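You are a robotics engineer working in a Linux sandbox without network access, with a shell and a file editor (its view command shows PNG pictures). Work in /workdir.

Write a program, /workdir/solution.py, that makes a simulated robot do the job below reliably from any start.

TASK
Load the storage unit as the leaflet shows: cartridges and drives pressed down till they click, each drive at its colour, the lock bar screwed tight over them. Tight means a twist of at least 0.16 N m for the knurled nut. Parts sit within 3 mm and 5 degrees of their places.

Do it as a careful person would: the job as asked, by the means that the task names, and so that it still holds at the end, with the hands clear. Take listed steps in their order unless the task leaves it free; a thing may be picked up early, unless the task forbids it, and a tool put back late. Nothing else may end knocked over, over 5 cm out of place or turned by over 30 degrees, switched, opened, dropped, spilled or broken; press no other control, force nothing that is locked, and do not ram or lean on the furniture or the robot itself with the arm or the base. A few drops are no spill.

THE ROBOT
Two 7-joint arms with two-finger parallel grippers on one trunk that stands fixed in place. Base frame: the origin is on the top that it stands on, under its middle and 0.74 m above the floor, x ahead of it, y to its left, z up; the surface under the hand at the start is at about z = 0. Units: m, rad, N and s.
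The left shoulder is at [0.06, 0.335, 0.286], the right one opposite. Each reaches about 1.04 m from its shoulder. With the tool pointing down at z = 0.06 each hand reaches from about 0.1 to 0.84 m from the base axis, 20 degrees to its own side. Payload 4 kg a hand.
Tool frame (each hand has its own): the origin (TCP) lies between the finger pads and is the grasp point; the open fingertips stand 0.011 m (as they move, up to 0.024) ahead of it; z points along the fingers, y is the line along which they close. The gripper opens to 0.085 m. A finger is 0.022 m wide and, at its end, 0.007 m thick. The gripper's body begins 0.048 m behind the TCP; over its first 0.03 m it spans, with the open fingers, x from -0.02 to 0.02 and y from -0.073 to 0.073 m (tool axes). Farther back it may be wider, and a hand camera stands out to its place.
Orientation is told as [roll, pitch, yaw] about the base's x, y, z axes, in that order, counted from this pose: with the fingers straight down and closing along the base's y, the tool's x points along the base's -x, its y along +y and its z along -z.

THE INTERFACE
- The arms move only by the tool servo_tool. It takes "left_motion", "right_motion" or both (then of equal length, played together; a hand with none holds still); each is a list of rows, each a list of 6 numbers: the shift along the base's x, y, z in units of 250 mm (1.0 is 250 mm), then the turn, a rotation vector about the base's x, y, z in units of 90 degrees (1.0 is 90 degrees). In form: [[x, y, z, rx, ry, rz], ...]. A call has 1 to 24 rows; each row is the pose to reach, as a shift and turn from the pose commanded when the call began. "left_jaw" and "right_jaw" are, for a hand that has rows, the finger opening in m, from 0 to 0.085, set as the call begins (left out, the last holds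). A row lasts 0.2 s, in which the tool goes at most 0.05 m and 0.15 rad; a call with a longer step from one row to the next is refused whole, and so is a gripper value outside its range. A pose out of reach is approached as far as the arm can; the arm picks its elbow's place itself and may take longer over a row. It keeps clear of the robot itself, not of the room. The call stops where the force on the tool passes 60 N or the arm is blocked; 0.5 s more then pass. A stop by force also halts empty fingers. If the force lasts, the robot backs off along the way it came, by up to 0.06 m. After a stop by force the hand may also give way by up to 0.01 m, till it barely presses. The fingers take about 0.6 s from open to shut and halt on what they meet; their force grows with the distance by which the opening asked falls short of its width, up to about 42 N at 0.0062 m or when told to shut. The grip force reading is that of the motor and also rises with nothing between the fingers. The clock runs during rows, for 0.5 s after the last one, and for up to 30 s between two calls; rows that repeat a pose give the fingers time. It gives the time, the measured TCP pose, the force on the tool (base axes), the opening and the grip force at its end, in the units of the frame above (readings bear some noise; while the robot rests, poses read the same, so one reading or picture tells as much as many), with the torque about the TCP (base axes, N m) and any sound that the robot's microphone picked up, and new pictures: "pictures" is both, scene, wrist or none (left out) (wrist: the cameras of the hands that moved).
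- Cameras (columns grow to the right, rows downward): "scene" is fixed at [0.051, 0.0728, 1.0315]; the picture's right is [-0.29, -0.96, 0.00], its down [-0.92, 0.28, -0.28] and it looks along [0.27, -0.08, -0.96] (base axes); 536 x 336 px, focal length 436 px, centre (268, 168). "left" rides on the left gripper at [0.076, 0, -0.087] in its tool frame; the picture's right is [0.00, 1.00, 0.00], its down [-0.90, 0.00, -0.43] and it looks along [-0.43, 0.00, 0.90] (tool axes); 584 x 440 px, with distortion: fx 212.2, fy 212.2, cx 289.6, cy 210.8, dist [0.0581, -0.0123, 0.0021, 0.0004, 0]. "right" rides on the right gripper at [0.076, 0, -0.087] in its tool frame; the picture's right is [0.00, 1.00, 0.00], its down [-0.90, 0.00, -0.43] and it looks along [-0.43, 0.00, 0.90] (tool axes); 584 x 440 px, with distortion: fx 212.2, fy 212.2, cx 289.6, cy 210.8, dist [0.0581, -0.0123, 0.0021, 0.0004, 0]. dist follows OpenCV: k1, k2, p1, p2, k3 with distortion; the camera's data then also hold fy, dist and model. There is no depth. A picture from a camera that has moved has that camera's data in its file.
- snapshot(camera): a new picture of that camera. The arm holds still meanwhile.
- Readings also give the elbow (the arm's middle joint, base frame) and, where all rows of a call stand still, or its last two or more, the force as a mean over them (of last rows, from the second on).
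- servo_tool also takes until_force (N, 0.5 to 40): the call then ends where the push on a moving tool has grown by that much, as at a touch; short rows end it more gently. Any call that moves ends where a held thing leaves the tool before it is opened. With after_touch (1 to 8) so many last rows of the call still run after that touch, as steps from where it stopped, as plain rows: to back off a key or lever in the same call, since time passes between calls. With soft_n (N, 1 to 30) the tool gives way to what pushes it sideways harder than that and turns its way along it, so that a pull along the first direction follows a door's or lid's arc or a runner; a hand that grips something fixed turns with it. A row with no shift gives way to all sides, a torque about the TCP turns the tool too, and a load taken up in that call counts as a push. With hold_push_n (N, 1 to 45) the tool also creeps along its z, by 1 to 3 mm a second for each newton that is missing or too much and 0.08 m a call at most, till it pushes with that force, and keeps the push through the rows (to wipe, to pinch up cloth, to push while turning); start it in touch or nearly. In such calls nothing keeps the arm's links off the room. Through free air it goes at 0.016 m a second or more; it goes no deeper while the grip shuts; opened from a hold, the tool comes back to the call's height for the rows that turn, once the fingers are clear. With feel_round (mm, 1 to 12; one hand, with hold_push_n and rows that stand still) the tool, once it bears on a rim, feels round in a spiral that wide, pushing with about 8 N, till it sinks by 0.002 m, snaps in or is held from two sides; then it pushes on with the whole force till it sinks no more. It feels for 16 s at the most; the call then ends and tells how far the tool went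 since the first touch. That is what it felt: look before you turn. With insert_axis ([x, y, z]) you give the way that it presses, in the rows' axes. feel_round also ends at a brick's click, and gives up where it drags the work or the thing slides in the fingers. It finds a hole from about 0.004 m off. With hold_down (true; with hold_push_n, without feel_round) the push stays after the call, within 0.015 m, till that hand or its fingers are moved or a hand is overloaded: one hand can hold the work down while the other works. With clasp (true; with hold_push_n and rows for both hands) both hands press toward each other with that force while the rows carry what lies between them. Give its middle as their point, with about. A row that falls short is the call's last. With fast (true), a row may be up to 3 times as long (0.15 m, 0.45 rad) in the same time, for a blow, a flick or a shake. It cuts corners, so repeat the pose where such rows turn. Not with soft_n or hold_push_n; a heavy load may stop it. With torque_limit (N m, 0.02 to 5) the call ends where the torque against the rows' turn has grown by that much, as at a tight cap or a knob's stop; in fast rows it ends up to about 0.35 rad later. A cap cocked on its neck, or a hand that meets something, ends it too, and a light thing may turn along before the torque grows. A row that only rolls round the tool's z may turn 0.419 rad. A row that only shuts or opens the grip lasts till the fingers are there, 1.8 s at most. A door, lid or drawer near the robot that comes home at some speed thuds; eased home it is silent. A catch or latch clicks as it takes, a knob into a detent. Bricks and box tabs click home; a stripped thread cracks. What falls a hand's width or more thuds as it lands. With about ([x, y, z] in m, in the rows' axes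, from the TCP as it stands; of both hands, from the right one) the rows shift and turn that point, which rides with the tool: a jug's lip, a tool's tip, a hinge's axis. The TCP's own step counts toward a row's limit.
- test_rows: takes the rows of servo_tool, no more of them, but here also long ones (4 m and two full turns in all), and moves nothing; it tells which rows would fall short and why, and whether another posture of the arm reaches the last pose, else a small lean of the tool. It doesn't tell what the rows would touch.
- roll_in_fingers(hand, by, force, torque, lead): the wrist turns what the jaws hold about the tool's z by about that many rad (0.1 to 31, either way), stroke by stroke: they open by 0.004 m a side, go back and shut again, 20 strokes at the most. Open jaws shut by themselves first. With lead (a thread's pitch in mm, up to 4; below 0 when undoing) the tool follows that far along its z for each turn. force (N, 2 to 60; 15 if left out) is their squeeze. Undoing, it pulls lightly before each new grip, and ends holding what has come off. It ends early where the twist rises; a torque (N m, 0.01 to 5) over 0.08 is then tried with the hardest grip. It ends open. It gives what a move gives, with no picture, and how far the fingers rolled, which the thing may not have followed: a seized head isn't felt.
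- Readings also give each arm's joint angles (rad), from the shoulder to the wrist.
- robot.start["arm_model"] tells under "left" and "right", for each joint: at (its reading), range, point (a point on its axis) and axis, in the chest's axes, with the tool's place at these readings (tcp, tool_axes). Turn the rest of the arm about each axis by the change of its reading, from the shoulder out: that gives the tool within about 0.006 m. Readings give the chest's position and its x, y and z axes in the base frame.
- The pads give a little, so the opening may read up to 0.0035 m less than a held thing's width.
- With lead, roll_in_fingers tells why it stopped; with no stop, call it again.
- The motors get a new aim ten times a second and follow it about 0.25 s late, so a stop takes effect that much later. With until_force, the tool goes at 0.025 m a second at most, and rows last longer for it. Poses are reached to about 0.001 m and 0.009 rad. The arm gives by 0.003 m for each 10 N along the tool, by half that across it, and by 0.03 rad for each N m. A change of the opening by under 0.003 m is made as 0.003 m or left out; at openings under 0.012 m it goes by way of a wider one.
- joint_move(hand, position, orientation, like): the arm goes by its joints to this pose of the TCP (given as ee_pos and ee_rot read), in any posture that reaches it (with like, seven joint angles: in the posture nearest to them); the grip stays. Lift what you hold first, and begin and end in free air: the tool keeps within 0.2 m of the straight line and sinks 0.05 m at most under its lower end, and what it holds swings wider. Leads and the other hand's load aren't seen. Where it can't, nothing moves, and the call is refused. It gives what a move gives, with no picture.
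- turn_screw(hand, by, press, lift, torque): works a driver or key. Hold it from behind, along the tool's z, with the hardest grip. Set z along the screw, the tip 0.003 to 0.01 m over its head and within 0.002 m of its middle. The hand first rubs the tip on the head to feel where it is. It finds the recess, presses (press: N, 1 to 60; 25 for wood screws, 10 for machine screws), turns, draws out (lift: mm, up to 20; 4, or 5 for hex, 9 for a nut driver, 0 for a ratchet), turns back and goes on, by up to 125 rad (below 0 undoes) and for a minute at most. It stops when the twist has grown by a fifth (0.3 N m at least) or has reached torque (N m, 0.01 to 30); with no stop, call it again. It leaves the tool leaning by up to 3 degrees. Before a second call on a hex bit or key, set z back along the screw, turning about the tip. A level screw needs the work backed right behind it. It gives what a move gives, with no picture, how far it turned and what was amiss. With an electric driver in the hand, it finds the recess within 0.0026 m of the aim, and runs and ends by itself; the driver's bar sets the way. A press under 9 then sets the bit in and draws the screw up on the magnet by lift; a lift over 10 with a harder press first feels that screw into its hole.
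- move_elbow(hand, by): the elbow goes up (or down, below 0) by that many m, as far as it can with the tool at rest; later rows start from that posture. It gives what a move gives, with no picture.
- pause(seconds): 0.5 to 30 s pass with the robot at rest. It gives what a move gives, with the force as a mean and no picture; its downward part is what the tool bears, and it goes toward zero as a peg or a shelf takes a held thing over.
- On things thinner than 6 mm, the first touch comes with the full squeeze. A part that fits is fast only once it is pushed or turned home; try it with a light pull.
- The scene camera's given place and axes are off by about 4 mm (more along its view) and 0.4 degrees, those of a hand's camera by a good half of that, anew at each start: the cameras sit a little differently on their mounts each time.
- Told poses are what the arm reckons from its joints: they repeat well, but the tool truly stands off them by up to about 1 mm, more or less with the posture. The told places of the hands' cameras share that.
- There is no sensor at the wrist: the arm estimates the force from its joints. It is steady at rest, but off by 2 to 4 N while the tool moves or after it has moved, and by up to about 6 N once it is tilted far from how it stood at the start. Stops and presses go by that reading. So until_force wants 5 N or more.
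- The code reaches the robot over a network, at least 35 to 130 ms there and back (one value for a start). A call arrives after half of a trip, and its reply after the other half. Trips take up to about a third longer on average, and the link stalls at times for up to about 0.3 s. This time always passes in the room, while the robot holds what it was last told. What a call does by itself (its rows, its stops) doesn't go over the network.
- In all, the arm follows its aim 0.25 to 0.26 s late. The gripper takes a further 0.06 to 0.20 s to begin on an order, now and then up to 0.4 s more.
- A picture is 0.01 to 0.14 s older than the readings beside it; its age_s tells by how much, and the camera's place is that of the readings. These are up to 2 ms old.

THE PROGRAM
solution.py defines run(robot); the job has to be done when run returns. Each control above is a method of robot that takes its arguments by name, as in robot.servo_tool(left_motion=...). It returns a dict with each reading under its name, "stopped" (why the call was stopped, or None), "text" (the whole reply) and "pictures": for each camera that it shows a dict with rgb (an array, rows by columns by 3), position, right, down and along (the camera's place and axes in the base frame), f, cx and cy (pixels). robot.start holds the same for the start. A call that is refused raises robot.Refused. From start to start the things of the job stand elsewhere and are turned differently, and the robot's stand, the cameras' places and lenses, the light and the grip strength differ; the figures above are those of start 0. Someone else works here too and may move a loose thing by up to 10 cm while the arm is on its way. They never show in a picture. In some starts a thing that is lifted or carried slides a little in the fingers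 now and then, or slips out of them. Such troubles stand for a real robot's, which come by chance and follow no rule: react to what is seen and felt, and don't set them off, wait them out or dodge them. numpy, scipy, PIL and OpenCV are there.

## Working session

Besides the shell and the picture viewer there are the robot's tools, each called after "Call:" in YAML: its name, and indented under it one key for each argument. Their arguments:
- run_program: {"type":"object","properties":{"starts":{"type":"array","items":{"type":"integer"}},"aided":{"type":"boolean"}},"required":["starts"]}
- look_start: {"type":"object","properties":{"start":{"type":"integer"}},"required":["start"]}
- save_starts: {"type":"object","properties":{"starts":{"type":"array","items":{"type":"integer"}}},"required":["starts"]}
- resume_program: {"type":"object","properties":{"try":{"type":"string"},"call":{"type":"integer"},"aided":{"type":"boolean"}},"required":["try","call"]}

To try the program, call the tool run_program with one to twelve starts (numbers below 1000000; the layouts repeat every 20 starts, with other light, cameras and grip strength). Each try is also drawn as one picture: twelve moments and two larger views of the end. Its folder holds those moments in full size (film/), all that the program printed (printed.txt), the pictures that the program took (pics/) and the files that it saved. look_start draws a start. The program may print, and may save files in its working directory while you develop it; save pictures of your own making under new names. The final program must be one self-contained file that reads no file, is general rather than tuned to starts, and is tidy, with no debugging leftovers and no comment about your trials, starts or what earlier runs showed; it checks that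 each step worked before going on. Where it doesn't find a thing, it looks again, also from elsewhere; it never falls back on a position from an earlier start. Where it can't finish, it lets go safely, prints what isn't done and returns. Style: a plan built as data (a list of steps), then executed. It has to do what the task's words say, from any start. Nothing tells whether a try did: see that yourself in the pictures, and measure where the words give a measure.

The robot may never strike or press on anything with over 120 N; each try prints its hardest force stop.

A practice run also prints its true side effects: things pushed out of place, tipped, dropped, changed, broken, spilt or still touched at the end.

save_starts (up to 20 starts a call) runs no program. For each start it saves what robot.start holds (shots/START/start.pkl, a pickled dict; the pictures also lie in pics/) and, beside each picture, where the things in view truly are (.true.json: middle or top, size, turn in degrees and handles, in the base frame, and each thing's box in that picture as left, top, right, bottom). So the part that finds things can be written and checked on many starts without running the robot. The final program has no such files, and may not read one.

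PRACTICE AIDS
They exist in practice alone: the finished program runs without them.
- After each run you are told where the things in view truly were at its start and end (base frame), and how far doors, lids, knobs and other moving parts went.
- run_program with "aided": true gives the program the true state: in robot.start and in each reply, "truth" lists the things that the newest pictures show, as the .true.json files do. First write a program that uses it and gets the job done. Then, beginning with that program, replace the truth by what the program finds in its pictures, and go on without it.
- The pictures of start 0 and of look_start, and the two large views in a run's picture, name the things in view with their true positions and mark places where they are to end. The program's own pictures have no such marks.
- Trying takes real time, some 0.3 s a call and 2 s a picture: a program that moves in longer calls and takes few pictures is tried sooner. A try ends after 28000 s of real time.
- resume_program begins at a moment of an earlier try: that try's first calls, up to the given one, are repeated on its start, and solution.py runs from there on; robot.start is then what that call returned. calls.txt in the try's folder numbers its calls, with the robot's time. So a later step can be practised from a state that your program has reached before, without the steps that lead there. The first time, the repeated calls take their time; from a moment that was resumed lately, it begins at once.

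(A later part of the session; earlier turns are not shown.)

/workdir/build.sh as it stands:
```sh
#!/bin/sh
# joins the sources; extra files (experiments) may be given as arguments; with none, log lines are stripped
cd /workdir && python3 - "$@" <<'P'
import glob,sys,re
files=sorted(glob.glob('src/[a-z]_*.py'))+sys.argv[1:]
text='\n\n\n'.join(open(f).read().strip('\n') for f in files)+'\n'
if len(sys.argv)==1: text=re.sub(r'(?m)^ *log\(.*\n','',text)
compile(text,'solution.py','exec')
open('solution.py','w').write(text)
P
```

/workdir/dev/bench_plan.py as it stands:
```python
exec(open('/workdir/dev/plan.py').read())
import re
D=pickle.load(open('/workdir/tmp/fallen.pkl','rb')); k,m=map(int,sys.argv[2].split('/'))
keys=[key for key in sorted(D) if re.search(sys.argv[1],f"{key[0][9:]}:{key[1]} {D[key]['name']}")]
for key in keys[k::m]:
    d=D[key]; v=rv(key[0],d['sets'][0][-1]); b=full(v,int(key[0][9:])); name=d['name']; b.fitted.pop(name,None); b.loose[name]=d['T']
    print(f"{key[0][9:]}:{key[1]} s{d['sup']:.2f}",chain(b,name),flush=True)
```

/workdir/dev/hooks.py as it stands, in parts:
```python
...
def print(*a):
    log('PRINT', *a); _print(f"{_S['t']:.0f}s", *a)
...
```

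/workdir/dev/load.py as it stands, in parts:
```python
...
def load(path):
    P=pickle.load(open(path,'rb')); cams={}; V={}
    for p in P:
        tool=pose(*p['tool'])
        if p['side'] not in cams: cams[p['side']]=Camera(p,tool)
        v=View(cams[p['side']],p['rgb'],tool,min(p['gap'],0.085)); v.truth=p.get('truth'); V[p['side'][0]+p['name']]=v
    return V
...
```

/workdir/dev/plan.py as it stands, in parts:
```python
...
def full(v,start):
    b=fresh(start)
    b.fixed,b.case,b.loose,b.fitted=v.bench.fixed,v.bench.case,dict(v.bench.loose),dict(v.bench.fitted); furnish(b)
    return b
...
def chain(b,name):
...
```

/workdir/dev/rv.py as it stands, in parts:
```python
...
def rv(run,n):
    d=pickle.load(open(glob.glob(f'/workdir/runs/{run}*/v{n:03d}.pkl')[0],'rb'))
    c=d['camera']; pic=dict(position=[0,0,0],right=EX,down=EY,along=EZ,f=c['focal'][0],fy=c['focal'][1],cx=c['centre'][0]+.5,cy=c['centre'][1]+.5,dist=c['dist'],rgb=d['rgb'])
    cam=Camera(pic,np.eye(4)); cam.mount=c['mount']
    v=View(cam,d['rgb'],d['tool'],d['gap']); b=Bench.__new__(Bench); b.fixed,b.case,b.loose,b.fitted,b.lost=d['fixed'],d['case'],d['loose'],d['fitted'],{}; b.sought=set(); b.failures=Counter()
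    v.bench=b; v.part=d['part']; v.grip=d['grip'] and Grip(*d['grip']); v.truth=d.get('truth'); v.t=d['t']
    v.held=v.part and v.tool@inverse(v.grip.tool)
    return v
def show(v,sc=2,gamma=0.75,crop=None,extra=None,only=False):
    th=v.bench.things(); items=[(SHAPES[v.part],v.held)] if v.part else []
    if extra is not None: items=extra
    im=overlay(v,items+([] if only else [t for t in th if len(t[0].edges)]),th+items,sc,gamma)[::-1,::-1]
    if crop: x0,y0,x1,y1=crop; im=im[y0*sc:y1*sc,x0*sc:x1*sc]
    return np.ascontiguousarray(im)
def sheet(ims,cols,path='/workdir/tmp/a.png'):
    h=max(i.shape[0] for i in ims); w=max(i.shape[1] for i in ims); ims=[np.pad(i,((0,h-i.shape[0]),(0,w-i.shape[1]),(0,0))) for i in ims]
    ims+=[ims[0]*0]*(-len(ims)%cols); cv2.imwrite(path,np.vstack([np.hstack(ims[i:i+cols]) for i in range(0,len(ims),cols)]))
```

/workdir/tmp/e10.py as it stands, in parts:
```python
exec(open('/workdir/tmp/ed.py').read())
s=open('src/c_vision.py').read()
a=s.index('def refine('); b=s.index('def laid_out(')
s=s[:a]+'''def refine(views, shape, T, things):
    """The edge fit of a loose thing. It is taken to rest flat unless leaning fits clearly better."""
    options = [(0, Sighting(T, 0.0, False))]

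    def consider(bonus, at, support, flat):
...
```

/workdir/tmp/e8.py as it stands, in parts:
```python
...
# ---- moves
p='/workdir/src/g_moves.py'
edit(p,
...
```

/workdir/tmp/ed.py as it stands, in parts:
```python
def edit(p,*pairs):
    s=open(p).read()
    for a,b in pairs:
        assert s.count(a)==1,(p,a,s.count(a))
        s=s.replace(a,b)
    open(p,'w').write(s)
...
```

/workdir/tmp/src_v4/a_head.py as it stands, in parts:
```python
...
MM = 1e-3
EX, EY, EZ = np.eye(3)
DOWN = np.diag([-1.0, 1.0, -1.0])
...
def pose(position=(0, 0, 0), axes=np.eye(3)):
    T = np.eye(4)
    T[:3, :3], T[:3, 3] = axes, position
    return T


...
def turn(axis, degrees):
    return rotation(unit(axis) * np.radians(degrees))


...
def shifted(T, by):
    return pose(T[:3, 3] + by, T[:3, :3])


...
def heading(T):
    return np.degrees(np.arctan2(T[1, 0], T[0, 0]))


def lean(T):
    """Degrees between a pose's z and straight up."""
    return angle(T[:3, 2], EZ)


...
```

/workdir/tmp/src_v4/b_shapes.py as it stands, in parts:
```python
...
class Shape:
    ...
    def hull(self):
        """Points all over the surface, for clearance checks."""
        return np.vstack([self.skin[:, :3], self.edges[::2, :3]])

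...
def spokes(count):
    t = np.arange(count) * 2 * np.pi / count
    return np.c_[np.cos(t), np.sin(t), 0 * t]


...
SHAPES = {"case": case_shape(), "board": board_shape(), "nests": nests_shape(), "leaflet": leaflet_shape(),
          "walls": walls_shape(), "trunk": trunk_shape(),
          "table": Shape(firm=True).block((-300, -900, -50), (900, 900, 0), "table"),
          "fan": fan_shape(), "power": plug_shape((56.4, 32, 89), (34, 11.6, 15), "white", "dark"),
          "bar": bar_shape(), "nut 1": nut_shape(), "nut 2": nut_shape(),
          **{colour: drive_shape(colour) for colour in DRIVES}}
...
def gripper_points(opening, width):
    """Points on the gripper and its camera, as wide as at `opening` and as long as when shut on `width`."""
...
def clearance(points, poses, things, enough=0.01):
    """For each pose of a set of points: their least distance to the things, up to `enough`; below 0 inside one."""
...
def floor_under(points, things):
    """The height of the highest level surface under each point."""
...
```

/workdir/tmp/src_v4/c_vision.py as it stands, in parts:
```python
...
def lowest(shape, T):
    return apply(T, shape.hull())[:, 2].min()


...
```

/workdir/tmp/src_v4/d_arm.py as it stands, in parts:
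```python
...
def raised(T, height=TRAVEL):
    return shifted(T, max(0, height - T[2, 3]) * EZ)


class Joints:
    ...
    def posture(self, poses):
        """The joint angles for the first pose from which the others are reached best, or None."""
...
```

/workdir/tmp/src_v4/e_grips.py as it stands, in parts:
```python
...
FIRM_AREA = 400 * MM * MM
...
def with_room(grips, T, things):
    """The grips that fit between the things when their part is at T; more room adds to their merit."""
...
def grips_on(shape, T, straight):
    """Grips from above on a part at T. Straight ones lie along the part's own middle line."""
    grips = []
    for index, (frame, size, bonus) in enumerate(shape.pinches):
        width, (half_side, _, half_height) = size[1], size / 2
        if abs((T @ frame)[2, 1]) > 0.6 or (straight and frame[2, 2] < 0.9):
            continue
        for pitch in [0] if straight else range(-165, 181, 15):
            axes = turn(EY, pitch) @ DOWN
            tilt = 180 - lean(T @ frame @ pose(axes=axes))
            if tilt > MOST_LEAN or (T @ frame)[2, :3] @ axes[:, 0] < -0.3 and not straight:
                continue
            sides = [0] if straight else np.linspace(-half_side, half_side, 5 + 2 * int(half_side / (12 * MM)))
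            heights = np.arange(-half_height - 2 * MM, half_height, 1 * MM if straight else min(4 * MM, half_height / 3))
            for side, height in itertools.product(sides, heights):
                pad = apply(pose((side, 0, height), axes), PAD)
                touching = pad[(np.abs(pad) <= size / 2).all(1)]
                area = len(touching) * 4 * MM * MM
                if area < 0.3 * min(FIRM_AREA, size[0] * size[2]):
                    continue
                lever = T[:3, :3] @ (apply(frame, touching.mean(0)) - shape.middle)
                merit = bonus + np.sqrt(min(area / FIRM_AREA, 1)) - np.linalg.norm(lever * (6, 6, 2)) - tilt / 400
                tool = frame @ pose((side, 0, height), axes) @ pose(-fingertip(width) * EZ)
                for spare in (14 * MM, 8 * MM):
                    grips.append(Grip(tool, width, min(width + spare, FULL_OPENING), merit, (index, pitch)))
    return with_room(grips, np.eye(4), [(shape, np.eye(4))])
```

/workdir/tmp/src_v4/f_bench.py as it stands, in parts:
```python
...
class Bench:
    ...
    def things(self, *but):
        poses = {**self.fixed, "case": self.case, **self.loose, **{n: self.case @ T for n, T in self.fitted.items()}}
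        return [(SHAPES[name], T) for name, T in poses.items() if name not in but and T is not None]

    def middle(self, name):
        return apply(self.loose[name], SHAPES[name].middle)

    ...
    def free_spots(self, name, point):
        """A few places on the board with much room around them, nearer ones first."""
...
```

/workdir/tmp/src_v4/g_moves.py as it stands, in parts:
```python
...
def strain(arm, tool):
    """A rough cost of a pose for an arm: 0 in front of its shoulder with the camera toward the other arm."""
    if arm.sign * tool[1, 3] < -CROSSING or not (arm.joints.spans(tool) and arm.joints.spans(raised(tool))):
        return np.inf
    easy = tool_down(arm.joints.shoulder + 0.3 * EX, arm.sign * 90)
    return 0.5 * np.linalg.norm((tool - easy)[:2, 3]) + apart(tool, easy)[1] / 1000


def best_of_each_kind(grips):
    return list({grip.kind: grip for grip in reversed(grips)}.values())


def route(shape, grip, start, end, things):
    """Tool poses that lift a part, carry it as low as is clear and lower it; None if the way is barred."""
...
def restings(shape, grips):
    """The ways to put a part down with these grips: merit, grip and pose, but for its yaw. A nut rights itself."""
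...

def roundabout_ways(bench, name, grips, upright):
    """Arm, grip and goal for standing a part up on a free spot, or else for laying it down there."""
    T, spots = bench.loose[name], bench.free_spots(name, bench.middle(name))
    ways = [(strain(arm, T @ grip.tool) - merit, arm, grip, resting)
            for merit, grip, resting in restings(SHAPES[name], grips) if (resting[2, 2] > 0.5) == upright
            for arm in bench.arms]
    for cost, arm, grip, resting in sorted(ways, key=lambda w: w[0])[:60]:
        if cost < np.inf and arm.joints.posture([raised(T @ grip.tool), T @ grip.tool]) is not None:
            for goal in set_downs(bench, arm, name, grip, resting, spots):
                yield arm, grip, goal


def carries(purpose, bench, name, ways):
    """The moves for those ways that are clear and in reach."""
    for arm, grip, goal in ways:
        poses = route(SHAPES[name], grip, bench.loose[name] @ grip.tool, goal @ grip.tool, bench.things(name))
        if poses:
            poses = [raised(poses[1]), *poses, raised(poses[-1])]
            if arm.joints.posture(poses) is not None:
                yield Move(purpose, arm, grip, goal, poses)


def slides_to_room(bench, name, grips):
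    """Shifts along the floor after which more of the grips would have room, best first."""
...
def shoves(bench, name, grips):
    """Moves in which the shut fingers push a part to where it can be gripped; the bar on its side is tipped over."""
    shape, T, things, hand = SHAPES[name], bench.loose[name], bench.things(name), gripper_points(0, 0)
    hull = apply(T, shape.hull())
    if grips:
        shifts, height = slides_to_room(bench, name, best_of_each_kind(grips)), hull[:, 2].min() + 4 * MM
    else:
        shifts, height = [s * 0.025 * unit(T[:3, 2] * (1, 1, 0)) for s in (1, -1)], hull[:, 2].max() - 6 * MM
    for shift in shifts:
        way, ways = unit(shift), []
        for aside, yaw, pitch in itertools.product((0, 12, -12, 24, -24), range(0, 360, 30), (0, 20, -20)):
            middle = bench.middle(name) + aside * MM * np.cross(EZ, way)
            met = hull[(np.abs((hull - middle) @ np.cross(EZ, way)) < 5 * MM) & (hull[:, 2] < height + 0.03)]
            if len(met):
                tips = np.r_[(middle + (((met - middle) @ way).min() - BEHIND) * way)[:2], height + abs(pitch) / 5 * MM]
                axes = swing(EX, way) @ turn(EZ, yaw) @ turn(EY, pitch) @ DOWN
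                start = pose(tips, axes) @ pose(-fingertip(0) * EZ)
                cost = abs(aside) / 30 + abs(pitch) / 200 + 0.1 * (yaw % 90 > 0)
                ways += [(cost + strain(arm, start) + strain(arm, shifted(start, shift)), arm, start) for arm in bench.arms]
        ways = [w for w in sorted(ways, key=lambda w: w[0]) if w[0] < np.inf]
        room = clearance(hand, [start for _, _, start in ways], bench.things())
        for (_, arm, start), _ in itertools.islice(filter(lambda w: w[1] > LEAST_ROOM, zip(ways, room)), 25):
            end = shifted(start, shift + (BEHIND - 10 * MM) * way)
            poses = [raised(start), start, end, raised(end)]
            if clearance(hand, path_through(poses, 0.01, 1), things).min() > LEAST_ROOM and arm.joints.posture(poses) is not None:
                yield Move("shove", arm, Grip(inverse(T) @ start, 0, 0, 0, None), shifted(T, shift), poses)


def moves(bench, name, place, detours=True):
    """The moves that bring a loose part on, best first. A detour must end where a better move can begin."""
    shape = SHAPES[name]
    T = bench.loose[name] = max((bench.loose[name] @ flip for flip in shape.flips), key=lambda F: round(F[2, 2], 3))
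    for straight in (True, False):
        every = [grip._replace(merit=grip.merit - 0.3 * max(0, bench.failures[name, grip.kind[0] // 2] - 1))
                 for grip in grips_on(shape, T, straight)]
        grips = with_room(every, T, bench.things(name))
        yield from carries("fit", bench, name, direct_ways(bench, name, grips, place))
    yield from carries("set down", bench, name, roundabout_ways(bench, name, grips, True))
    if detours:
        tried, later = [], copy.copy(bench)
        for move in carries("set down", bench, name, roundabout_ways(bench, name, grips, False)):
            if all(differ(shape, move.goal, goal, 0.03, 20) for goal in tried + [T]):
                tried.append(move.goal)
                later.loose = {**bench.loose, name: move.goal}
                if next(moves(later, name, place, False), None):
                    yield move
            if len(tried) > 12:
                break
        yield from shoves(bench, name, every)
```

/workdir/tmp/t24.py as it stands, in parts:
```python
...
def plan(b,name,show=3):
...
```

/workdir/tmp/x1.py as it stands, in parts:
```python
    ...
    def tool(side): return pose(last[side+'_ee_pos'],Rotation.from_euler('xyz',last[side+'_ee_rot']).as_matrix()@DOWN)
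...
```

```bash
cd /workdir; export OMP_NUM_THREADS=1; cat > tmp/t40.py <<'P'
exec(open('/workdir/dev/plan.py').read())
def dbg(b,name):
    shape=SHAPES[name]; T=b.loose[name]= max((b.loose[name] @ flip for flip in shape.flips), key=lambda F: round(F[2, 2], 3)); things=b.things(name); grips=best_of_each_kind(grips_on(shape,T,False))
    lifted=shifted(T,2*MM*EZ); least = min(0, clearance(shape.hull(), lifted, things)[0]) - 1 * MM; print(name,b.middle(name),'least',least,len(grips))
    for i,way in enumerate(spokes(24)):
        shifts = np.outer(np.arange(0.01, 0.205, 0.01), way)
        free = clearance(shape.hull(), [shifted(lifted, shift) for shift in shifts], things) > least
        free &= floor_under(b.middle(name) + shifts, things) > lowest(shape, T) - 0.02
        free=np.logical_and.accumulate(free)
        print(i*15,free.sum(),[len(with_room(grips,shifted(T,s),things)) for s in shifts[free][2::3]],end=' | ')
    print(); print(slides_to_room(b,name,grips))
v=rv('019_start152',82); b=full(v,152); b.loose['blue']=pickle.load(open('tmp/blue152.pkl','rb')); dbg(b,'blue')
D=pickle.load(open('/workdir/tmp/fallen.pkl','rb'))
for key in (('015_start108',147),('015_start102',193)):
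    d=D[key]; v=rv(key[0],d['sets'][0][-1]); b=full(v,int(key[0][9:])); name=d['name']; b.fitted.pop(name,None); b.loose[name]=d['T']; dbg(b,name); print(b.loose[name])
    sheet([show(rv(key[0],n),1,extra=[(SHAPES[name],d['T'])],only=True) for n in d['sets'][0]],3,f'tmp/{key[1]}.png')
cv2.imwrite('tmp/a.png',np.vstack([cv2.imread(f'tmp/{k}.png') for k in (147,193)]))
P
python3 tmp/t40.py
```

```text
blue [0.441 0.1   0.014] least -0.0051628628969192505 17
0 0 [] | 15 0 [] | 30 0 [] | 45 0 [] | 60 0 [] | 75 0 [] | 90 20 [0, 0, 0, 0, 0, 0] | 105 20 [0, 0, 0, 0, 0, 0] | 120 15 [0, 0, 0, 0, 0] | 135 6 [0, 0] | 150 5 [0] | 165 4 [0] | 180 4 [0] | 195 4 [0] | 210 5 [0] | 225 6 [0, 0] | 240 8 [0, 0] | 255 20 [0, 0, 0, 0, 0, 0] | 270 20 [0, 0, 0, 0, 0, 0] | 285 0 [] | 300 0 [] | 315 0 [] | 330 0 [] | 345 0 [] | 
[]
bar [ 0.211 -0.218  0.011] least -0.001 12
0 2 [] | 15 2 [] | 30 2 [] | 45 3 [0] | 60 4 [0] | 75 9 [0, 0, 0] | 90 20 [0, 0, 0, 0, 0, 0] | 105 9 [0, 0, 0] | 120 10 [0, 0, 0] | 135 20 [0, 0, 0, 0, 2, 2] | 150 19 [0, 0, 0, 2, 2, 1] | 165 20 [0, 0, 0, 1, 2, 2] | 180 11 [0, 0, 0] | 195 9 [0, 0, 0] | 210 9 [0, 0, 0] | 225 12 [0, 0, 0, 0] | 240 18 [0, 0, 0, 0, 0, 0] | 255 20 [0, 0, 0, 0, 0, 0] | 270 1 [] | 285 1 [] | 300 1 [] | 315 2 [] | 330 2 [] | 345 2 [] | 
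[array([-0.104,  0.06 ,  0.   ]), array([-0.116,  0.031,  0.   ]), array([-0.085,  0.085,  0.   ])]
[[ 0.993  0.109  0.041  0.211]
 [-0.109  0.994 -0.005 -0.218]
 [-0.041  0.001  0.999  0.006]
 [ 0.     0.     0.     1.   ]]
nut 2 [ 0.318 -0.097  0.093] least -0.001 144
0 0 [] | 15 2 [] | 30 2 [] | 45 1 [] | 60 1 [] | 75 1 [] | 90 1 [] | 105 1 [] | 120 2 [] | 135 1 [] | 150 1 [] | 165 1 [] | 180 1 [] | 195 1 [] | 210 1 [] | 225 1 [] | 240 2 [] | 255 5 [4] | 270 0 [] | 285 0 [] | 300 0 [] | 315 0 [] | 330 0 [] | 345 0 [] | 
[array([-0.008, -0.029,  0.   ])]
[[ 1.    -0.     0.016  0.318]
 [ 0.     1.    -0.001 -0.097]
 [-0.016  0.001  1.     0.086]
 [ 0.     0.     0.     1.   ]]
```

View /workdir/tmp/a.png

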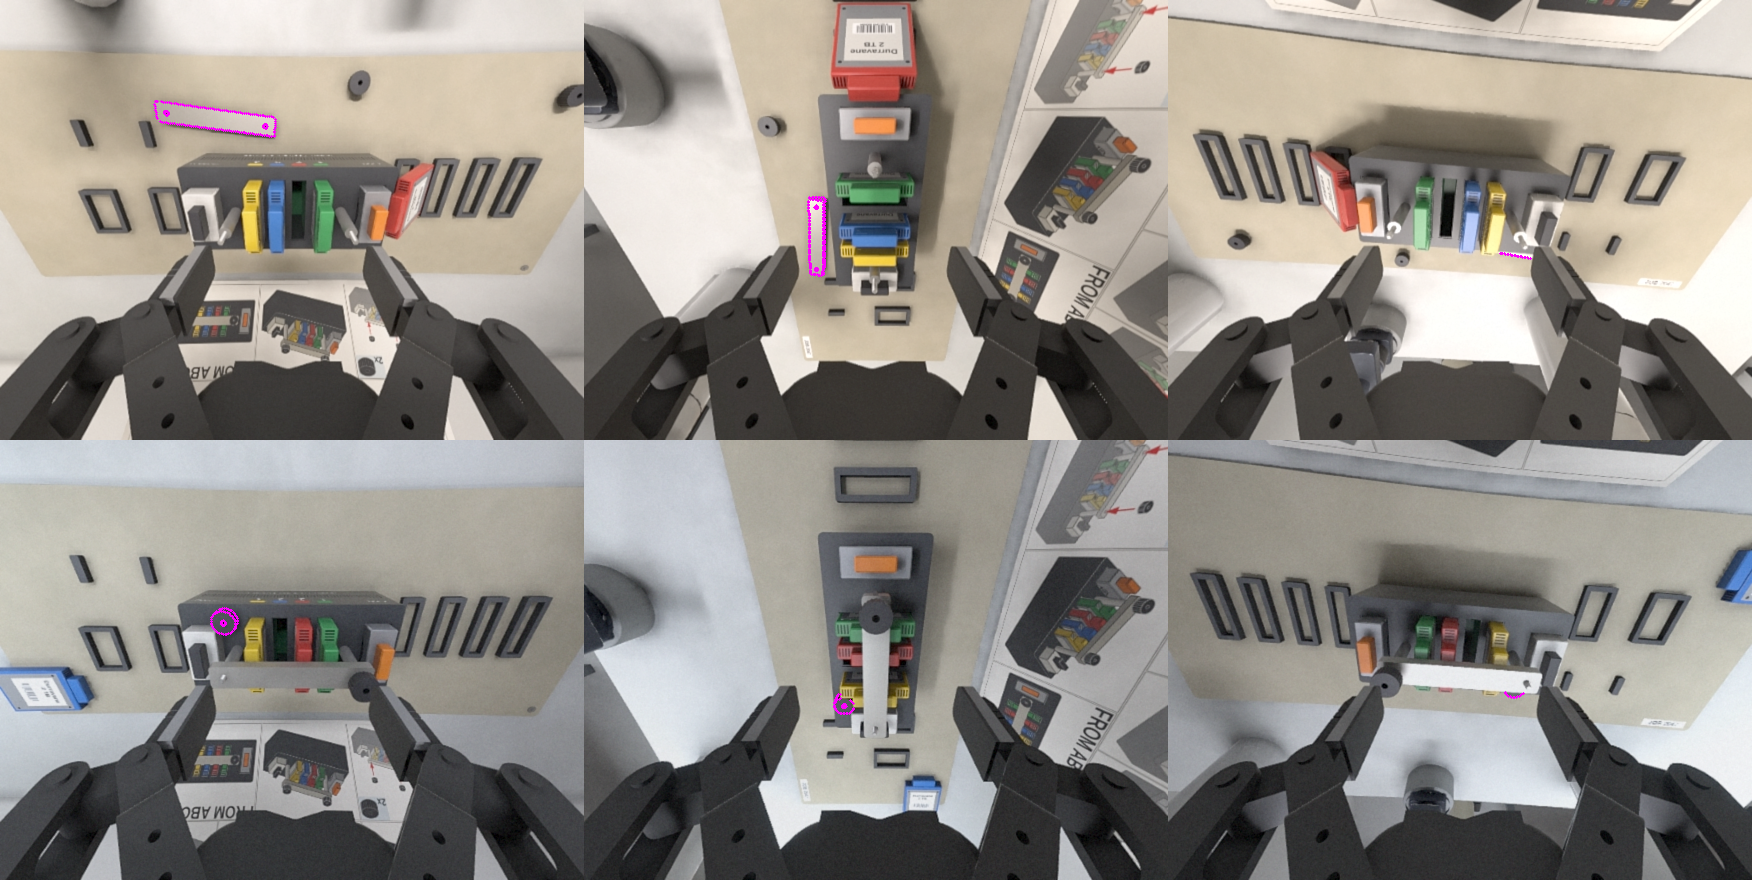

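```bash
cd /workdir; export OMP_NUM_THREADS=1; cat > tmp/e11.py <<'P'
exec(open('/workdir/tmp/ed.py').read())
edit('src/e_grips.py',
('''            heights = np.arange(-half_height - 2 * MM, half_height, 1 * MM if straight else min(4 * MM, half_height / 3))
''','''            heights = np.arange(-half_height - 2 * MM, half_height + 6 * MM, 1 * MM if straight else min(4 * MM, half_height / 3))
'''),
('''                if area < 0.3 * min(FIRM_AREA, size[0] * size[2]):
                    continue
''','''                if area < 0.3 * min(FIRM_AREA, size[0] * size[2]):
                    continue
                # The pads must reach past a round thing's widest line, or they squeeze it out.
                if shape.round and min(np.sum(s * touching[:, 0] > 2 * MM) for s in (1, -1)) < 2:
                    continue
'''))
edit('src/g_moves.py',
('''        shifts, height = slides_to_room(bench, name, best_of_each_kind(grips)), hull[:, 2].min() + 4 * MM
''','''        above_floor = with_room(grips, T, [(SHAPES["table"], pose(hull[:, 2].min() * EZ))])
        shifts, height = slides_to_room(bench, name, best_of_each_kind(above_floor)), hull[:, 2].min() + 4 * MM
'''),
('range(0, 360, 30), (0, 20, -20)):','range(0, 360, 30), (0, 20, -20, 40, -40)):'))
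P
python3 tmp/e11.py
cat > tmp/t41.py <<'P'
exec(open('/workdir/dev/plan.py').read())
v=rv('019_start152',82); b=full(v,152); b.loose['blue']=pickle.load(open('tmp/blue152.pkl','rb')); print(chain(b,'blue'))
D=pickle.load(open('/workdir/tmp/fallen.pkl','rb'))
for key in (('015_start108',147),('015_start102',193)):
    d=D[key]; v=rv(key[0],d['sets'][0][-1]); b=full(v,int(key[0][9:])); name=d['name']; b.fitted.pop(name,None); b.loose[name]=T=d['T']
    every=grips_on(SHAPES[name],T,False)
    if 'nut' in name:
        c=np.array([clearance(gripper_points(g.opening,g.width),T@g.tool,b.things(name))[0] for g in every])
        for i in np.argsort(-c)[:5]: print(every[i].kind,c[i]*1e3,every[i].merit,heading(T@every[i].tool@pose(axes=DOWN)),180-lean(T@every[i].tool),[strain(a,T@every[i].tool) for a in b.arms])
    print(chain(b,name))
P
python3 tmp/t41.py; python3 dev/bench_plan.py 'nut' 0/1
```

```text
blue at [136.  79.  14.] lean90 | set down l (4, 90) m1.48 tilt0/0 yaw79/90 to [119. 381.  14.] lean90 2.6s | set down l (1, -45) m1.83 tilt45/45 yaw-90/-60 to [119. 301.  64.] lean0 1.3s | fit l (0, 0) m2.29 tilt0/0 yaw120/90 0.7s
bar at [-94. -89.  11.] lean178 | shove l None m0.00 tilt20/20 yaw180/180 to [-124.  -37.   11.] lean2 2.4s | fit l (0, 0) m1.66 tilt2/0 yaw84/90 0.1s
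(1, 30) 0.14566922187804476 0.6326755205751479 179.97208010917632 29.06353717016853 [np.float64(0.2155625463329889), np.float64(0.31167014944621274)]
(1, 30) -0.4566301107406662 0.6751905837409274 179.97208010917632 29.06353717016853 [np.float64(0.2155666762050753), np.float64(0.31167083043714283)]
(1, 30) -0.5153909921646188 0.7011036747017411 179.97208010917632 29.06353717016853 [np.float64(0.2155708074680941), np.float64(0.3116715122820471)]
(1, 45) -0.6444354593753837 0.6356882132643472 179.94159284137305 44.06350057494217 [inf, np.float64(0.31620441117139997)]
(1, 45) -0.6716449797153495 0.5932783490573131 179.94159284137305 44.06350057494217 [inf, np.float64(0.31620369987267316)]
nut 2 at [-38. -67.  93.] lean1 | NONE 3.0s
28:63 s0.98 nut 1 at [-133.   83.   13.] lean1 | fit r (13, 0) m1.67 tilt1/0 yaw-90/-90 0.3s
52:68 s0.81 nut 2 at [-167.  252.    9.] lean36 | set down l (3, 75) m1.40 tilt39/50 yaw0/60 to [ 98. 223.  16.] lean25 2.9s | fit l (12, 0) m1.69 tilt0/0 yaw90/90 0.3s
72:94 s0.85 nut 2 at [139. 333.  17.] lean88 | set down l (1, 75) m1.56 tilt13/50 yaw-122/-120 to [119. 381.  16.] lean25 0.8s | fit l (12, 0) m1.69 tilt0/0 yaw90/90 0.3s
75:69 s0.98 nut 2 at [-116. -143.   13.] lean2 | fit r (23, 15) m1.50 tilt13/15 yaw-15/-105 3.6s
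102:181 s0.96 nut 1 at [-89.  60.  12.] lean1 | fit l (0, 0) m1.63 tilt1/0 yaw0/90 0.2s
102:193 s0.77 nut 2 at [-38. -67.  93.] lean1 | NONE 4.2s
103:170 s0.75 nut 1 at [-113.  227.   18.] lean85 | set down l (25, 75) m1.69 tilt16/15 yaw169/90 to [119. 381.  18.] lean90 3.3s | set down l (1, 75) m1.55 tilt15/50 yaw180/-120 to [-120.   80.   16.] lean25 1.8s | fit l (12, 0) m1.69 tilt0/0 yaw90/90 0.5s
103:183 s0.80 nut 1 at [-75. -37.  14.] lean178 | shove l None m0.00 tilt20/20 yaw-0/-0 to [-135.   67.   14.] lean178 36.7s | shove l None m0.00 tilt0/0 yaw45/45 to [-156.   88.   14.] lean178 99.9s | shove l None m0.00 tilt0/0 yaw135/135 to [-177.  109.   14.] lean178 99.1s | set down r (1, -135) m1.25 tilt47/45 yaw-180/-90 to [-120.  -80.   18.] lean90 9.5s | set down l (0, 75) m1.49 tilt15/50 yaw90/-150 to [-120.  -80.   16.] lean25 1.3s | LOOP
111:106 s0.96 nut 1 at [-132.    8.   13.] lean1 | fit r (13, 0) m1.65 tilt1/0 yaw-90/-90 0.4s
111:118 s0.82 nut 2 at [ -78. -159.   17.] lean88 | set down r (25, 135) m1.54 tilt45/45 yaw-74/-60 to [  38. -378.   18.] lean90 4.8s | set down r (1, 75) m1.55 tilt15/50 yaw30/120 to [ 118. -299.   16.] lean25 2.9s | fit r (13, 0) m1.69 tilt0/0 yaw-90/-90 0.5s
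111:126 s0.81 nut 2 at [ -78. -162.   18.] lean88 | set down r (25, 135) m1.54 tilt45/45 yaw-74/-60 to [  38. -378.   18.] lean90 5.8s | set down r (1, 75) m1.55 tilt15/50 yaw30/120 to [ 118. -298.   16.] lean25 3.1s | fit r (13, 0) m1.69 tilt0/0 yaw-90/-90 0.4s
111:134 s0.82 nut 2 at [ -77. -160.   18.] lean90 | set down r (25, 150) m1.55 tilt60/60 yaw-83/-90 to [ 118. -378.   18.] lean90 9.1s | set down r (1, 75) m1.55 tilt15/50 yaw-0/120 to [ 118. -298.   16.] lean25 3.1s | fit r (13, 0) m1.69 tilt0/0 yaw-90/-90 0.4s
```

```bash
cd /workdir; export OMP_NUM_THREADS=1; cat > tmp/e12.py <<'P'
exec(open('/workdir/tmp/ed.py').read())
edit('src/e_grips.py',('for spare in (14 * MM, 8 * MM):','for spare in (14 * MM, 8 * MM, 4.5 * MM) if shape.round else (14 * MM, 8 * MM):'))
edit('src/g_moves.py',
('''def roundabout_ways(bench, name, grips, upright):
    """Arm, grip and goal for standing a part up on a free spot, or else for laying it down there."""
    T, spots = bench.loose[name], bench.free_spots(name, bench.middle(name))
    ways = [(strain(arm, T @ grip.tool) - merit, arm, grip, resting)
            for merit, grip, resting in restings(SHAPES[name], grips) if (resting[2, 2] > 0.5) == upright
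            for arm in bench.arms]
''','''def roundabout_ways(bench, name, grips, righting):
    """Arm, grip and goal for putting a part on a free spot; with `righting`, upright or a quarter turn nearer to it."""
    T, spots = bench.loose[name], bench.free_spots(name, bench.middle(name))
    ways = [(strain(arm, T @ grip.tool) - merit, arm, grip, resting)
            for merit, grip, resting in restings(SHAPES[name], grips)
            if (resting[2, 2] > min(T[2, 2], 0) + 0.5) == righting for arm in bench.arms]
'''))
P
python3 tmp/e12.py; python3 tmp/t41.py; cat > tmp/t42.py <<'P'
exec(open('/workdir/dev/plan.py').read())
import cProfile,pstats
D=pickle.load(open('/workdir/tmp/fallen.pkl','rb')); key=('015_start103',183)
d=D[key]; v=rv(key[0],d['sets'][0][-1]); b=full(v,int(key[0][9:])); name=d['name']; b.fitted.pop(name,None); b.loose[name]=T=d['T']
pr=cProfile.Profile(); pr.enable(); print(chain(b,name)); pr.disable(); pstats.Stats(pr).sort_stats('cumtime').print_stats(18)
P
python3 tmp/t42.py | cut -c1-400 | grep -v '^$'
```

```text
blue at [136.  79.  14.] lean90 | set down l (4, 90) m1.48 tilt0/0 yaw79/90 to [119. 381.  14.] lean90 2.7s | set down l (1, -45) m1.83 tilt45/45 yaw-90/-60 to [119. 301.  64.] lean0 1.3s | fit l (0, 0) m2.29 tilt0/0 yaw120/90 0.8s
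bar at [-94. -89.  11.] lean178 | shove l None m0.00 tilt20/20 yaw180/180 to [-124.  -37.   11.] lean2 2.5s | fit l (0, 0) m1.66 tilt2/0 yaw84/90 0.1s
(1, 30) 0.1479043960571219 0.5285089071304617 179.97208010917632 29.06353717016853 [np.float64(0.2155625463329889), np.float64(0.31167014944621274)]
(1, 30) 0.14566922187804476 0.6326755205751479 179.97208010917632 29.06353717016853 [np.float64(0.2155625463329889), np.float64(0.31167014944621274)]
(1, 30) -0.44483584165573575 0.5710239702962414 179.97208010917632 29.06353717016853 [np.float64(0.2155666762050753), np.float64(0.31167083043714283)]
(1, 30) -0.4566301107406662 0.6751905837409274 179.97208010917632 29.06353717016853 [np.float64(0.2155666762050753), np.float64(0.31167083043714283)]
(1, 30) -0.5131558179855417 0.596937061257055 179.97208010917632 29.06353717016853 [np.float64(0.2155708074680941), np.float64(0.3116715122820471)]
nut 2 at [-38. -67.  93.] lean1 | NONE 4.5s
nut 1 at [-75. -37.  14.] lean178 | shove l None m0.00 tilt20/20 yaw-0/-0 to [-135.   67.   14.] lean178 37.5s | shove l None m0.00 tilt0/0 yaw45/45 to [-156.   88.   14.] lean178 96.4s | shove l None m0.00 tilt0/0 yaw135/135 to [-177.  109.   14.] lean178 107.4s | set down r (1, -135) m1.25 tilt47/45 yaw-180/-30 to [-120.   80.   18.] lean90 3.9s | set down l (25, -90) m1.84 tilt0/0 yaw60/90 to [
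         86087250 function calls (86087185 primitive calls) in 267.073 seconds
   Ordered by: cumulative time
   List reduced from 263 to 18 due to restriction <18>
   ncalls  tottime  percall  cumtime  percall filename:lineno(function)
        1    0.017    0.017  267.278  267.278 <string>:16(chain)
    34/10    0.252    0.007  267.256   26.726 /workdir/src/g_moves.py:146(moves)
     28/5    0.053    0.002  267.256   53.451 {built-in method builtins.next}
     1676    0.074    0.000  185.600    0.111 /workdir/src/g_moves.py:87(carries)
    15982   81.475    0.005  120.410    0.008 /workdir/src/b_shapes.py:318(clearance)
     1812    0.268    0.000  118.903    0.066 /workdir/src/d_arm.py:65(posture)
     5719    1.674    0.000  109.547    0.019 /workdir/src/d_arm.py:53(follow)
   135816    5.473    0.000  109.091    0.001 /workdir/src/d_arm.py:42(solve)
   325536   30.476    0.000   80.740    0.000 /workdir/src/d_arm.py:31(forward)
     3387    0.574    0.000   60.713    0.018 /workdir/src/e_grips.py:10(with_room)
     1768    0.116    0.000   59.261    0.034 /workdir/src/g_moves.py:24(route)
  2916806   27.413    0.000   27.413    0.000 {Rodrigues}
   825243    0.371    0.000   25.904    0.000 {built-in method builtins.min}
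  2535385    3.102    0.000   24.912    0.000 /workdir/src/a_head.py:36(rotation)
     5013    0.046    0.000   20.345    0.004 /workdir/src/g_moves.py:27(<genexpr>)
       56    3.721    0.066   18.668    0.333 /workdir/src/e_grips.py:22(grips_on)
```

```bash
cd /workdir; export OMP_NUM_THREADS=1; cat > tmp/t42.py <<'P'
exec(open('/workdir/dev/plan.py').read())
D=pickle.load(open('/workdir/tmp/fallen.pkl','rb')); key=('015_start103',183)
d=D[key]; v=rv(key[0],d['sets'][0][-1]); b=full(v,int(key[0][9:])); name=d['name']; b.fitted.pop(name,None); b.loose[name]=T=d['T']; shape=SHAPES[name]
print(b.case[:3,3],b.middle(name),b.loose.keys()); print(np.array(b.free_spots(name,b.middle(name))))
for spot in [np.array([*b.middle(name)[:2],0.006])]+b.free_spots(name,b.middle(name))+[b.case[:3,3]+(0.12,-0.38,0.006)]:
    T=b.loose[name]=pose(spot+0.014*EZ,turn(EX,180))
    grips=with_room(grips_on(shape,T,False),T,b.things(name)); R=[r for r in restings(shape,grips) if r[2][2,2]>-0.5]
    print(spot,len(grips),Counter((g.kind[1],round(lean(r))) for _,g,r in R))
    t0=time.time(); n=0; ok=0; why=Counter()
    for arm,grip,goal in itertools.islice(roundabout_ways(b,name,grips,True),60):
        poses=route(shape,grip,T@grip.tool,goal@grip.tool,b.things(name)); n+=1
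        if not poses: why['route']+=1; continue
        poses=[raised(poses[1]),*poses,raised(poses[-1])]
        if arm.joints.posture(poses) is not None: ok=n; break
        why['goal' if arm.joints.posture([poses[-1],poses[-2]]) is None else 'path']+=1
    print('   ',n,ok,why,time.time()-t0)
P
python3 tmp/t42.py | cut -c1-400 | grep -v '^$'
```

```text
[0.356 0.021 0.   ] [ 0.281 -0.016  0.014] dict_keys(['nut 2', 'yellow', 'nut 1'])
[[ 0.235 -0.019  0.006]
 [ 0.235  0.061  0.006]
 [ 0.356 -0.358  0.006]
 [ 0.436 -0.358  0.006]]
[ 0.281 -0.016  0.006] 80 Counter()
    0 0 Counter() 0.02380204200744629
[ 0.235 -0.019  0.006] 782 Counter()
    0 0 Counter() 0.07353377342224121
[0.235 0.061 0.006] 779 Counter()
    0 0 Counter() 0.12185311317443848
[ 0.356 -0.358  0.006] 1075 Counter()
    0 0 Counter() 0.1468944549560547
[ 0.436 -0.358  0.006] 1075 Counter()
    0 0 Counter() 0.14923310279846191
[ 0.476 -0.359  0.006] 1104 Counter()
    0 0 Counter() 0.15588784217834473
```

```bash
cd /workdir; export OMP_NUM_THREADS=1; python3 - <<'P'
exec(open('/workdir/tmp/ed.py').read())
edit('src/e_grips.py',('if shape.round and min(np.sum(s * touching[:, 0] > 2 * MM) for s in (1, -1)) < 2:','if shape.round and min(touching[:, 0].max(), -touching[:, 0].min()) < 0.7 * MM:'))
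P
python3 tmp/t42.py | cut -c1-400 | grep -v '^$'; timeout 300 python3 dev/bench_plan.py 'nut' 0/1
```

```text
[0.356 0.021 0.   ] [ 0.281 -0.016  0.014] dict_keys(['nut 2', 'yellow', 'nut 1'])
[[ 0.235 -0.019  0.006]
 [ 0.235  0.061  0.006]
 [ 0.356 -0.358  0.006]
 [ 0.436 -0.358  0.006]]
[ 0.281 -0.016  0.006] 124 Counter({(-120, 90): 1})
    1 1 Counter() 0.2265634536743164
[ 0.235 -0.019  0.006] 987 Counter({(-120, 90): 4})
    1 1 Counter() 0.39238667488098145
[0.235 0.061 0.006] 988 Counter({(-120, 90): 7})
    13 13 Counter({'route': 7, 'path': 5}) 2.0510029792785645
[ 0.356 -0.358  0.006] 1395 Counter({(-120, 90): 18})
    1 1 Counter() 0.33241915702819824
[ 0.436 -0.358  0.006] 1386 Counter({(-120, 90): 14})
    1 1 Counter() 0.33483266830444336
[ 0.476 -0.359  0.006] 1480 Counter({(-120, 90): 15})
    1 1 Counter() 0.34955835342407227
28:63 s0.98 nut 1 at [-133.   83.   13.] lean1 | fit r (13, 0) m1.67 tilt1/0 yaw-90/-90 1.4s
52:68 s0.81 nut 2 at [-167.  252.    9.] lean36 | set down l (3, 75) m1.41 tilt39/50 yaw0/60 to [ 98. 223.  16.] lean25 6.7s | fit l (12, 0) m1.69 tilt0/0 yaw90/90 0.5s
72:94 s0.85 nut 2 at [139. 333.  17.] lean88 | set down l (1, 75) m1.56 tilt13/50 yaw-122/-120 to [119. 381.  16.] lean25 2.8s | fit l (12, 0) m1.69 tilt0/0 yaw90/90 0.6s
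75:69 s0.98 nut 2 at [-116. -143.   13.] lean2 | fit r (23, 15) m1.50 tilt13/15 yaw-15/-105 6.0s
102:181 s0.96 nut 1 at [-89.  60.  12.] lean1 | fit l (0, 0) m1.63 tilt1/0 yaw0/90 0.3s
102:193 s0.77 nut 2 at [-38. -67.  93.] lean1 | NONE 6.3s
103:170 s0.75 nut 1 at [-113.  227.   18.] lean85 | set down l (2, -60) m1.24 tilt29/35 yaw86/90 to [119. 381.  16.] lean25 2.4s | fit l (12, 0) m1.69 tilt0/0 yaw90/90 0.4s
103:183 s0.80 nut 1 at [-75. -37.  14.] lean178 | set down l (20, -120) m0.95 tilt62/30 yaw-148/90 to [-120.  -40.   18.] lean90 6.6s | set down r (21, 75) m1.41 tilt15/50 yaw-90/150 to [-120.   40.   16.] lean25 2.3s | fit l (12, 0) m1.69 tilt0/0 yaw90/90 0.8s
111:106 s0.96 nut 1 at [-132.    8.   13.] lean1 | fit r (13, 0) m1.65 tilt1/0 yaw-90/-90 0.6s
111:118 s0.82 nut 2 at [ -78. -159.   17.] lean88 | set down r (25, 135) m1.57 tilt45/45 yaw-74/-60 to [  38. -378.   18.] lean90 9.4s | set down r (1, 75) m1.55 tilt15/50 yaw30/120 to [ 118. -299.   16.] lean25 4.4s | fit r (13, 0) m1.69 tilt0/0 yaw-90/-90 0.4s
111:126 s0.81 nut 2 at [ -78. -162.   18.] lean88 | set down r (25, 135) m1.54 tilt45/45 yaw-74/-60 to [  38. -378.   18.] lean90 10.5s | set down r (1, 75) m1.55 tilt15/50 yaw30/120 to [ 118. -298.   16.] lean25 4.3s | fit r (13, 0) m1.69 tilt0/0 yaw-90/-90 0.6s
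111:134 s0.82 nut 2 at [ -77. -160.   18.] lean90 | set down r (25, 150) m1.55 tilt60/60 yaw-83/-150 to [  38. -378.   18.] lean90 10.9s | set down r (2, -60) m1.13 tilt33/35 yaw128/-90 to [  38. -378.   16.] lean25 2.7s | fit r (13, 0) m1.69 tilt0/0 yaw-90/-90 0.5s
```

```bash
cd /workdir; export OMP_NUM_THREADS=1 OPENBLAS_NUM_THREADS=1; python3 - <<'P'
exec(open('/workdir/tmp/ed.py').read())
edit('src/g_moves.py',('    for arm, grip, goal in ways:\n        poses = route','    for arm, grip, goal in itertools.islice(ways, 120):\n        poses = route'),('if len(tried) > 12:','if len(tried) > 8:'))
P
(python3 dev/bench_plan.py . 0/2 > tmp/o1 2>&1 &); timeout 560 python3 dev/bench_plan.py . 1/2 > tmp/o2 2>&1; sleep 20; cat tmp/o1 tmp/o2 | wc -l;  cat tmp/o1 tmp/o2 | grep -E "NONE|LOOP|shove|Error| [0-9]{2,}\.[0-9]s" | cut -c1-330; grep -h "in place" runs/019*/log.txt | sed -E 's/.*in place //' | awk '$(NF-1)>0.45' | sort
```

```text
87
102:193 s0.77 nut 2 at [-38. -67.  93.] lean1 | NONE 6.4s
106:133 s0.81 bar at [ -80. -182.   19.] lean3 | shove r None m0.00 tilt40/40 yaw-15/-15 to [  36. -213.   19.] lean3 2.7s | fit r (0, 0) m1.72 tilt3/0 yaw-103/-90 0.1s
108:147 s0.91 bar at [-94. -89.  11.] lean178 | shove l None m0.00 tilt20/20 yaw180/180 to [-124.  -37.   11.] lean2 2.5s | fit l (0, 0) m1.66 tilt2/0 yaw84/90 0.1s
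blue [-0.004 0.024 0.665] 0.055 0.605 -0.992
blue [-0.021 -0.003 5.9] 0.060 0.648 -0.992
blue [-0.029 0.112 14.7] 0.101 0.617 -0.993
blue [-0.047 0.025 1.3] 0.093 0.611 -0.992
blue [0.008 -0.107 -0.254] 0.686 0.458 -0.993
blue [0.008 0.061 -0.661] 0.081 0.527 -0.992
blue [0.009 0.089 -6.2] 0.443 0.518 -0.992
blue [0.014 0.095 -4.8] 0.577 0.494 -0.993
blue [0.016 -0.004 -0.621] 0.051 0.642 -0.992
blue [0.024 -0.017 0.580] 0.565 0.463 -0.993
blue [0.024 0.060 -3.9] 0.412 0.455 -0.993
red [-0.037 -0.006 -1.0] 0.147 0.458 -0.735
red [0.006 0.030 -0.395] 0.152 0.612 -0.992
red [0.024 -0.043 -0.119] 0.071 0.594 -0.992
red [0.024 0.026 -0.492] 0.093 0.605 -0.992
red [0.036 -0.003 -0.895] 0.102 0.589 -0.992
red [0.044 -0.027 -0.187] 0.182 0.501 -0.992
red [0.050 -0.164 -0.710] 0.442 0.523 -0.993
red [0.241 0.166 0.634] 0.077 0.910 0.949
```

```bash
cd /workdir; rm -rf tmp/src_v4; cp -r src tmp/src_v4; ./build.sh dev/hooks.py
```

```text
(no output)
```

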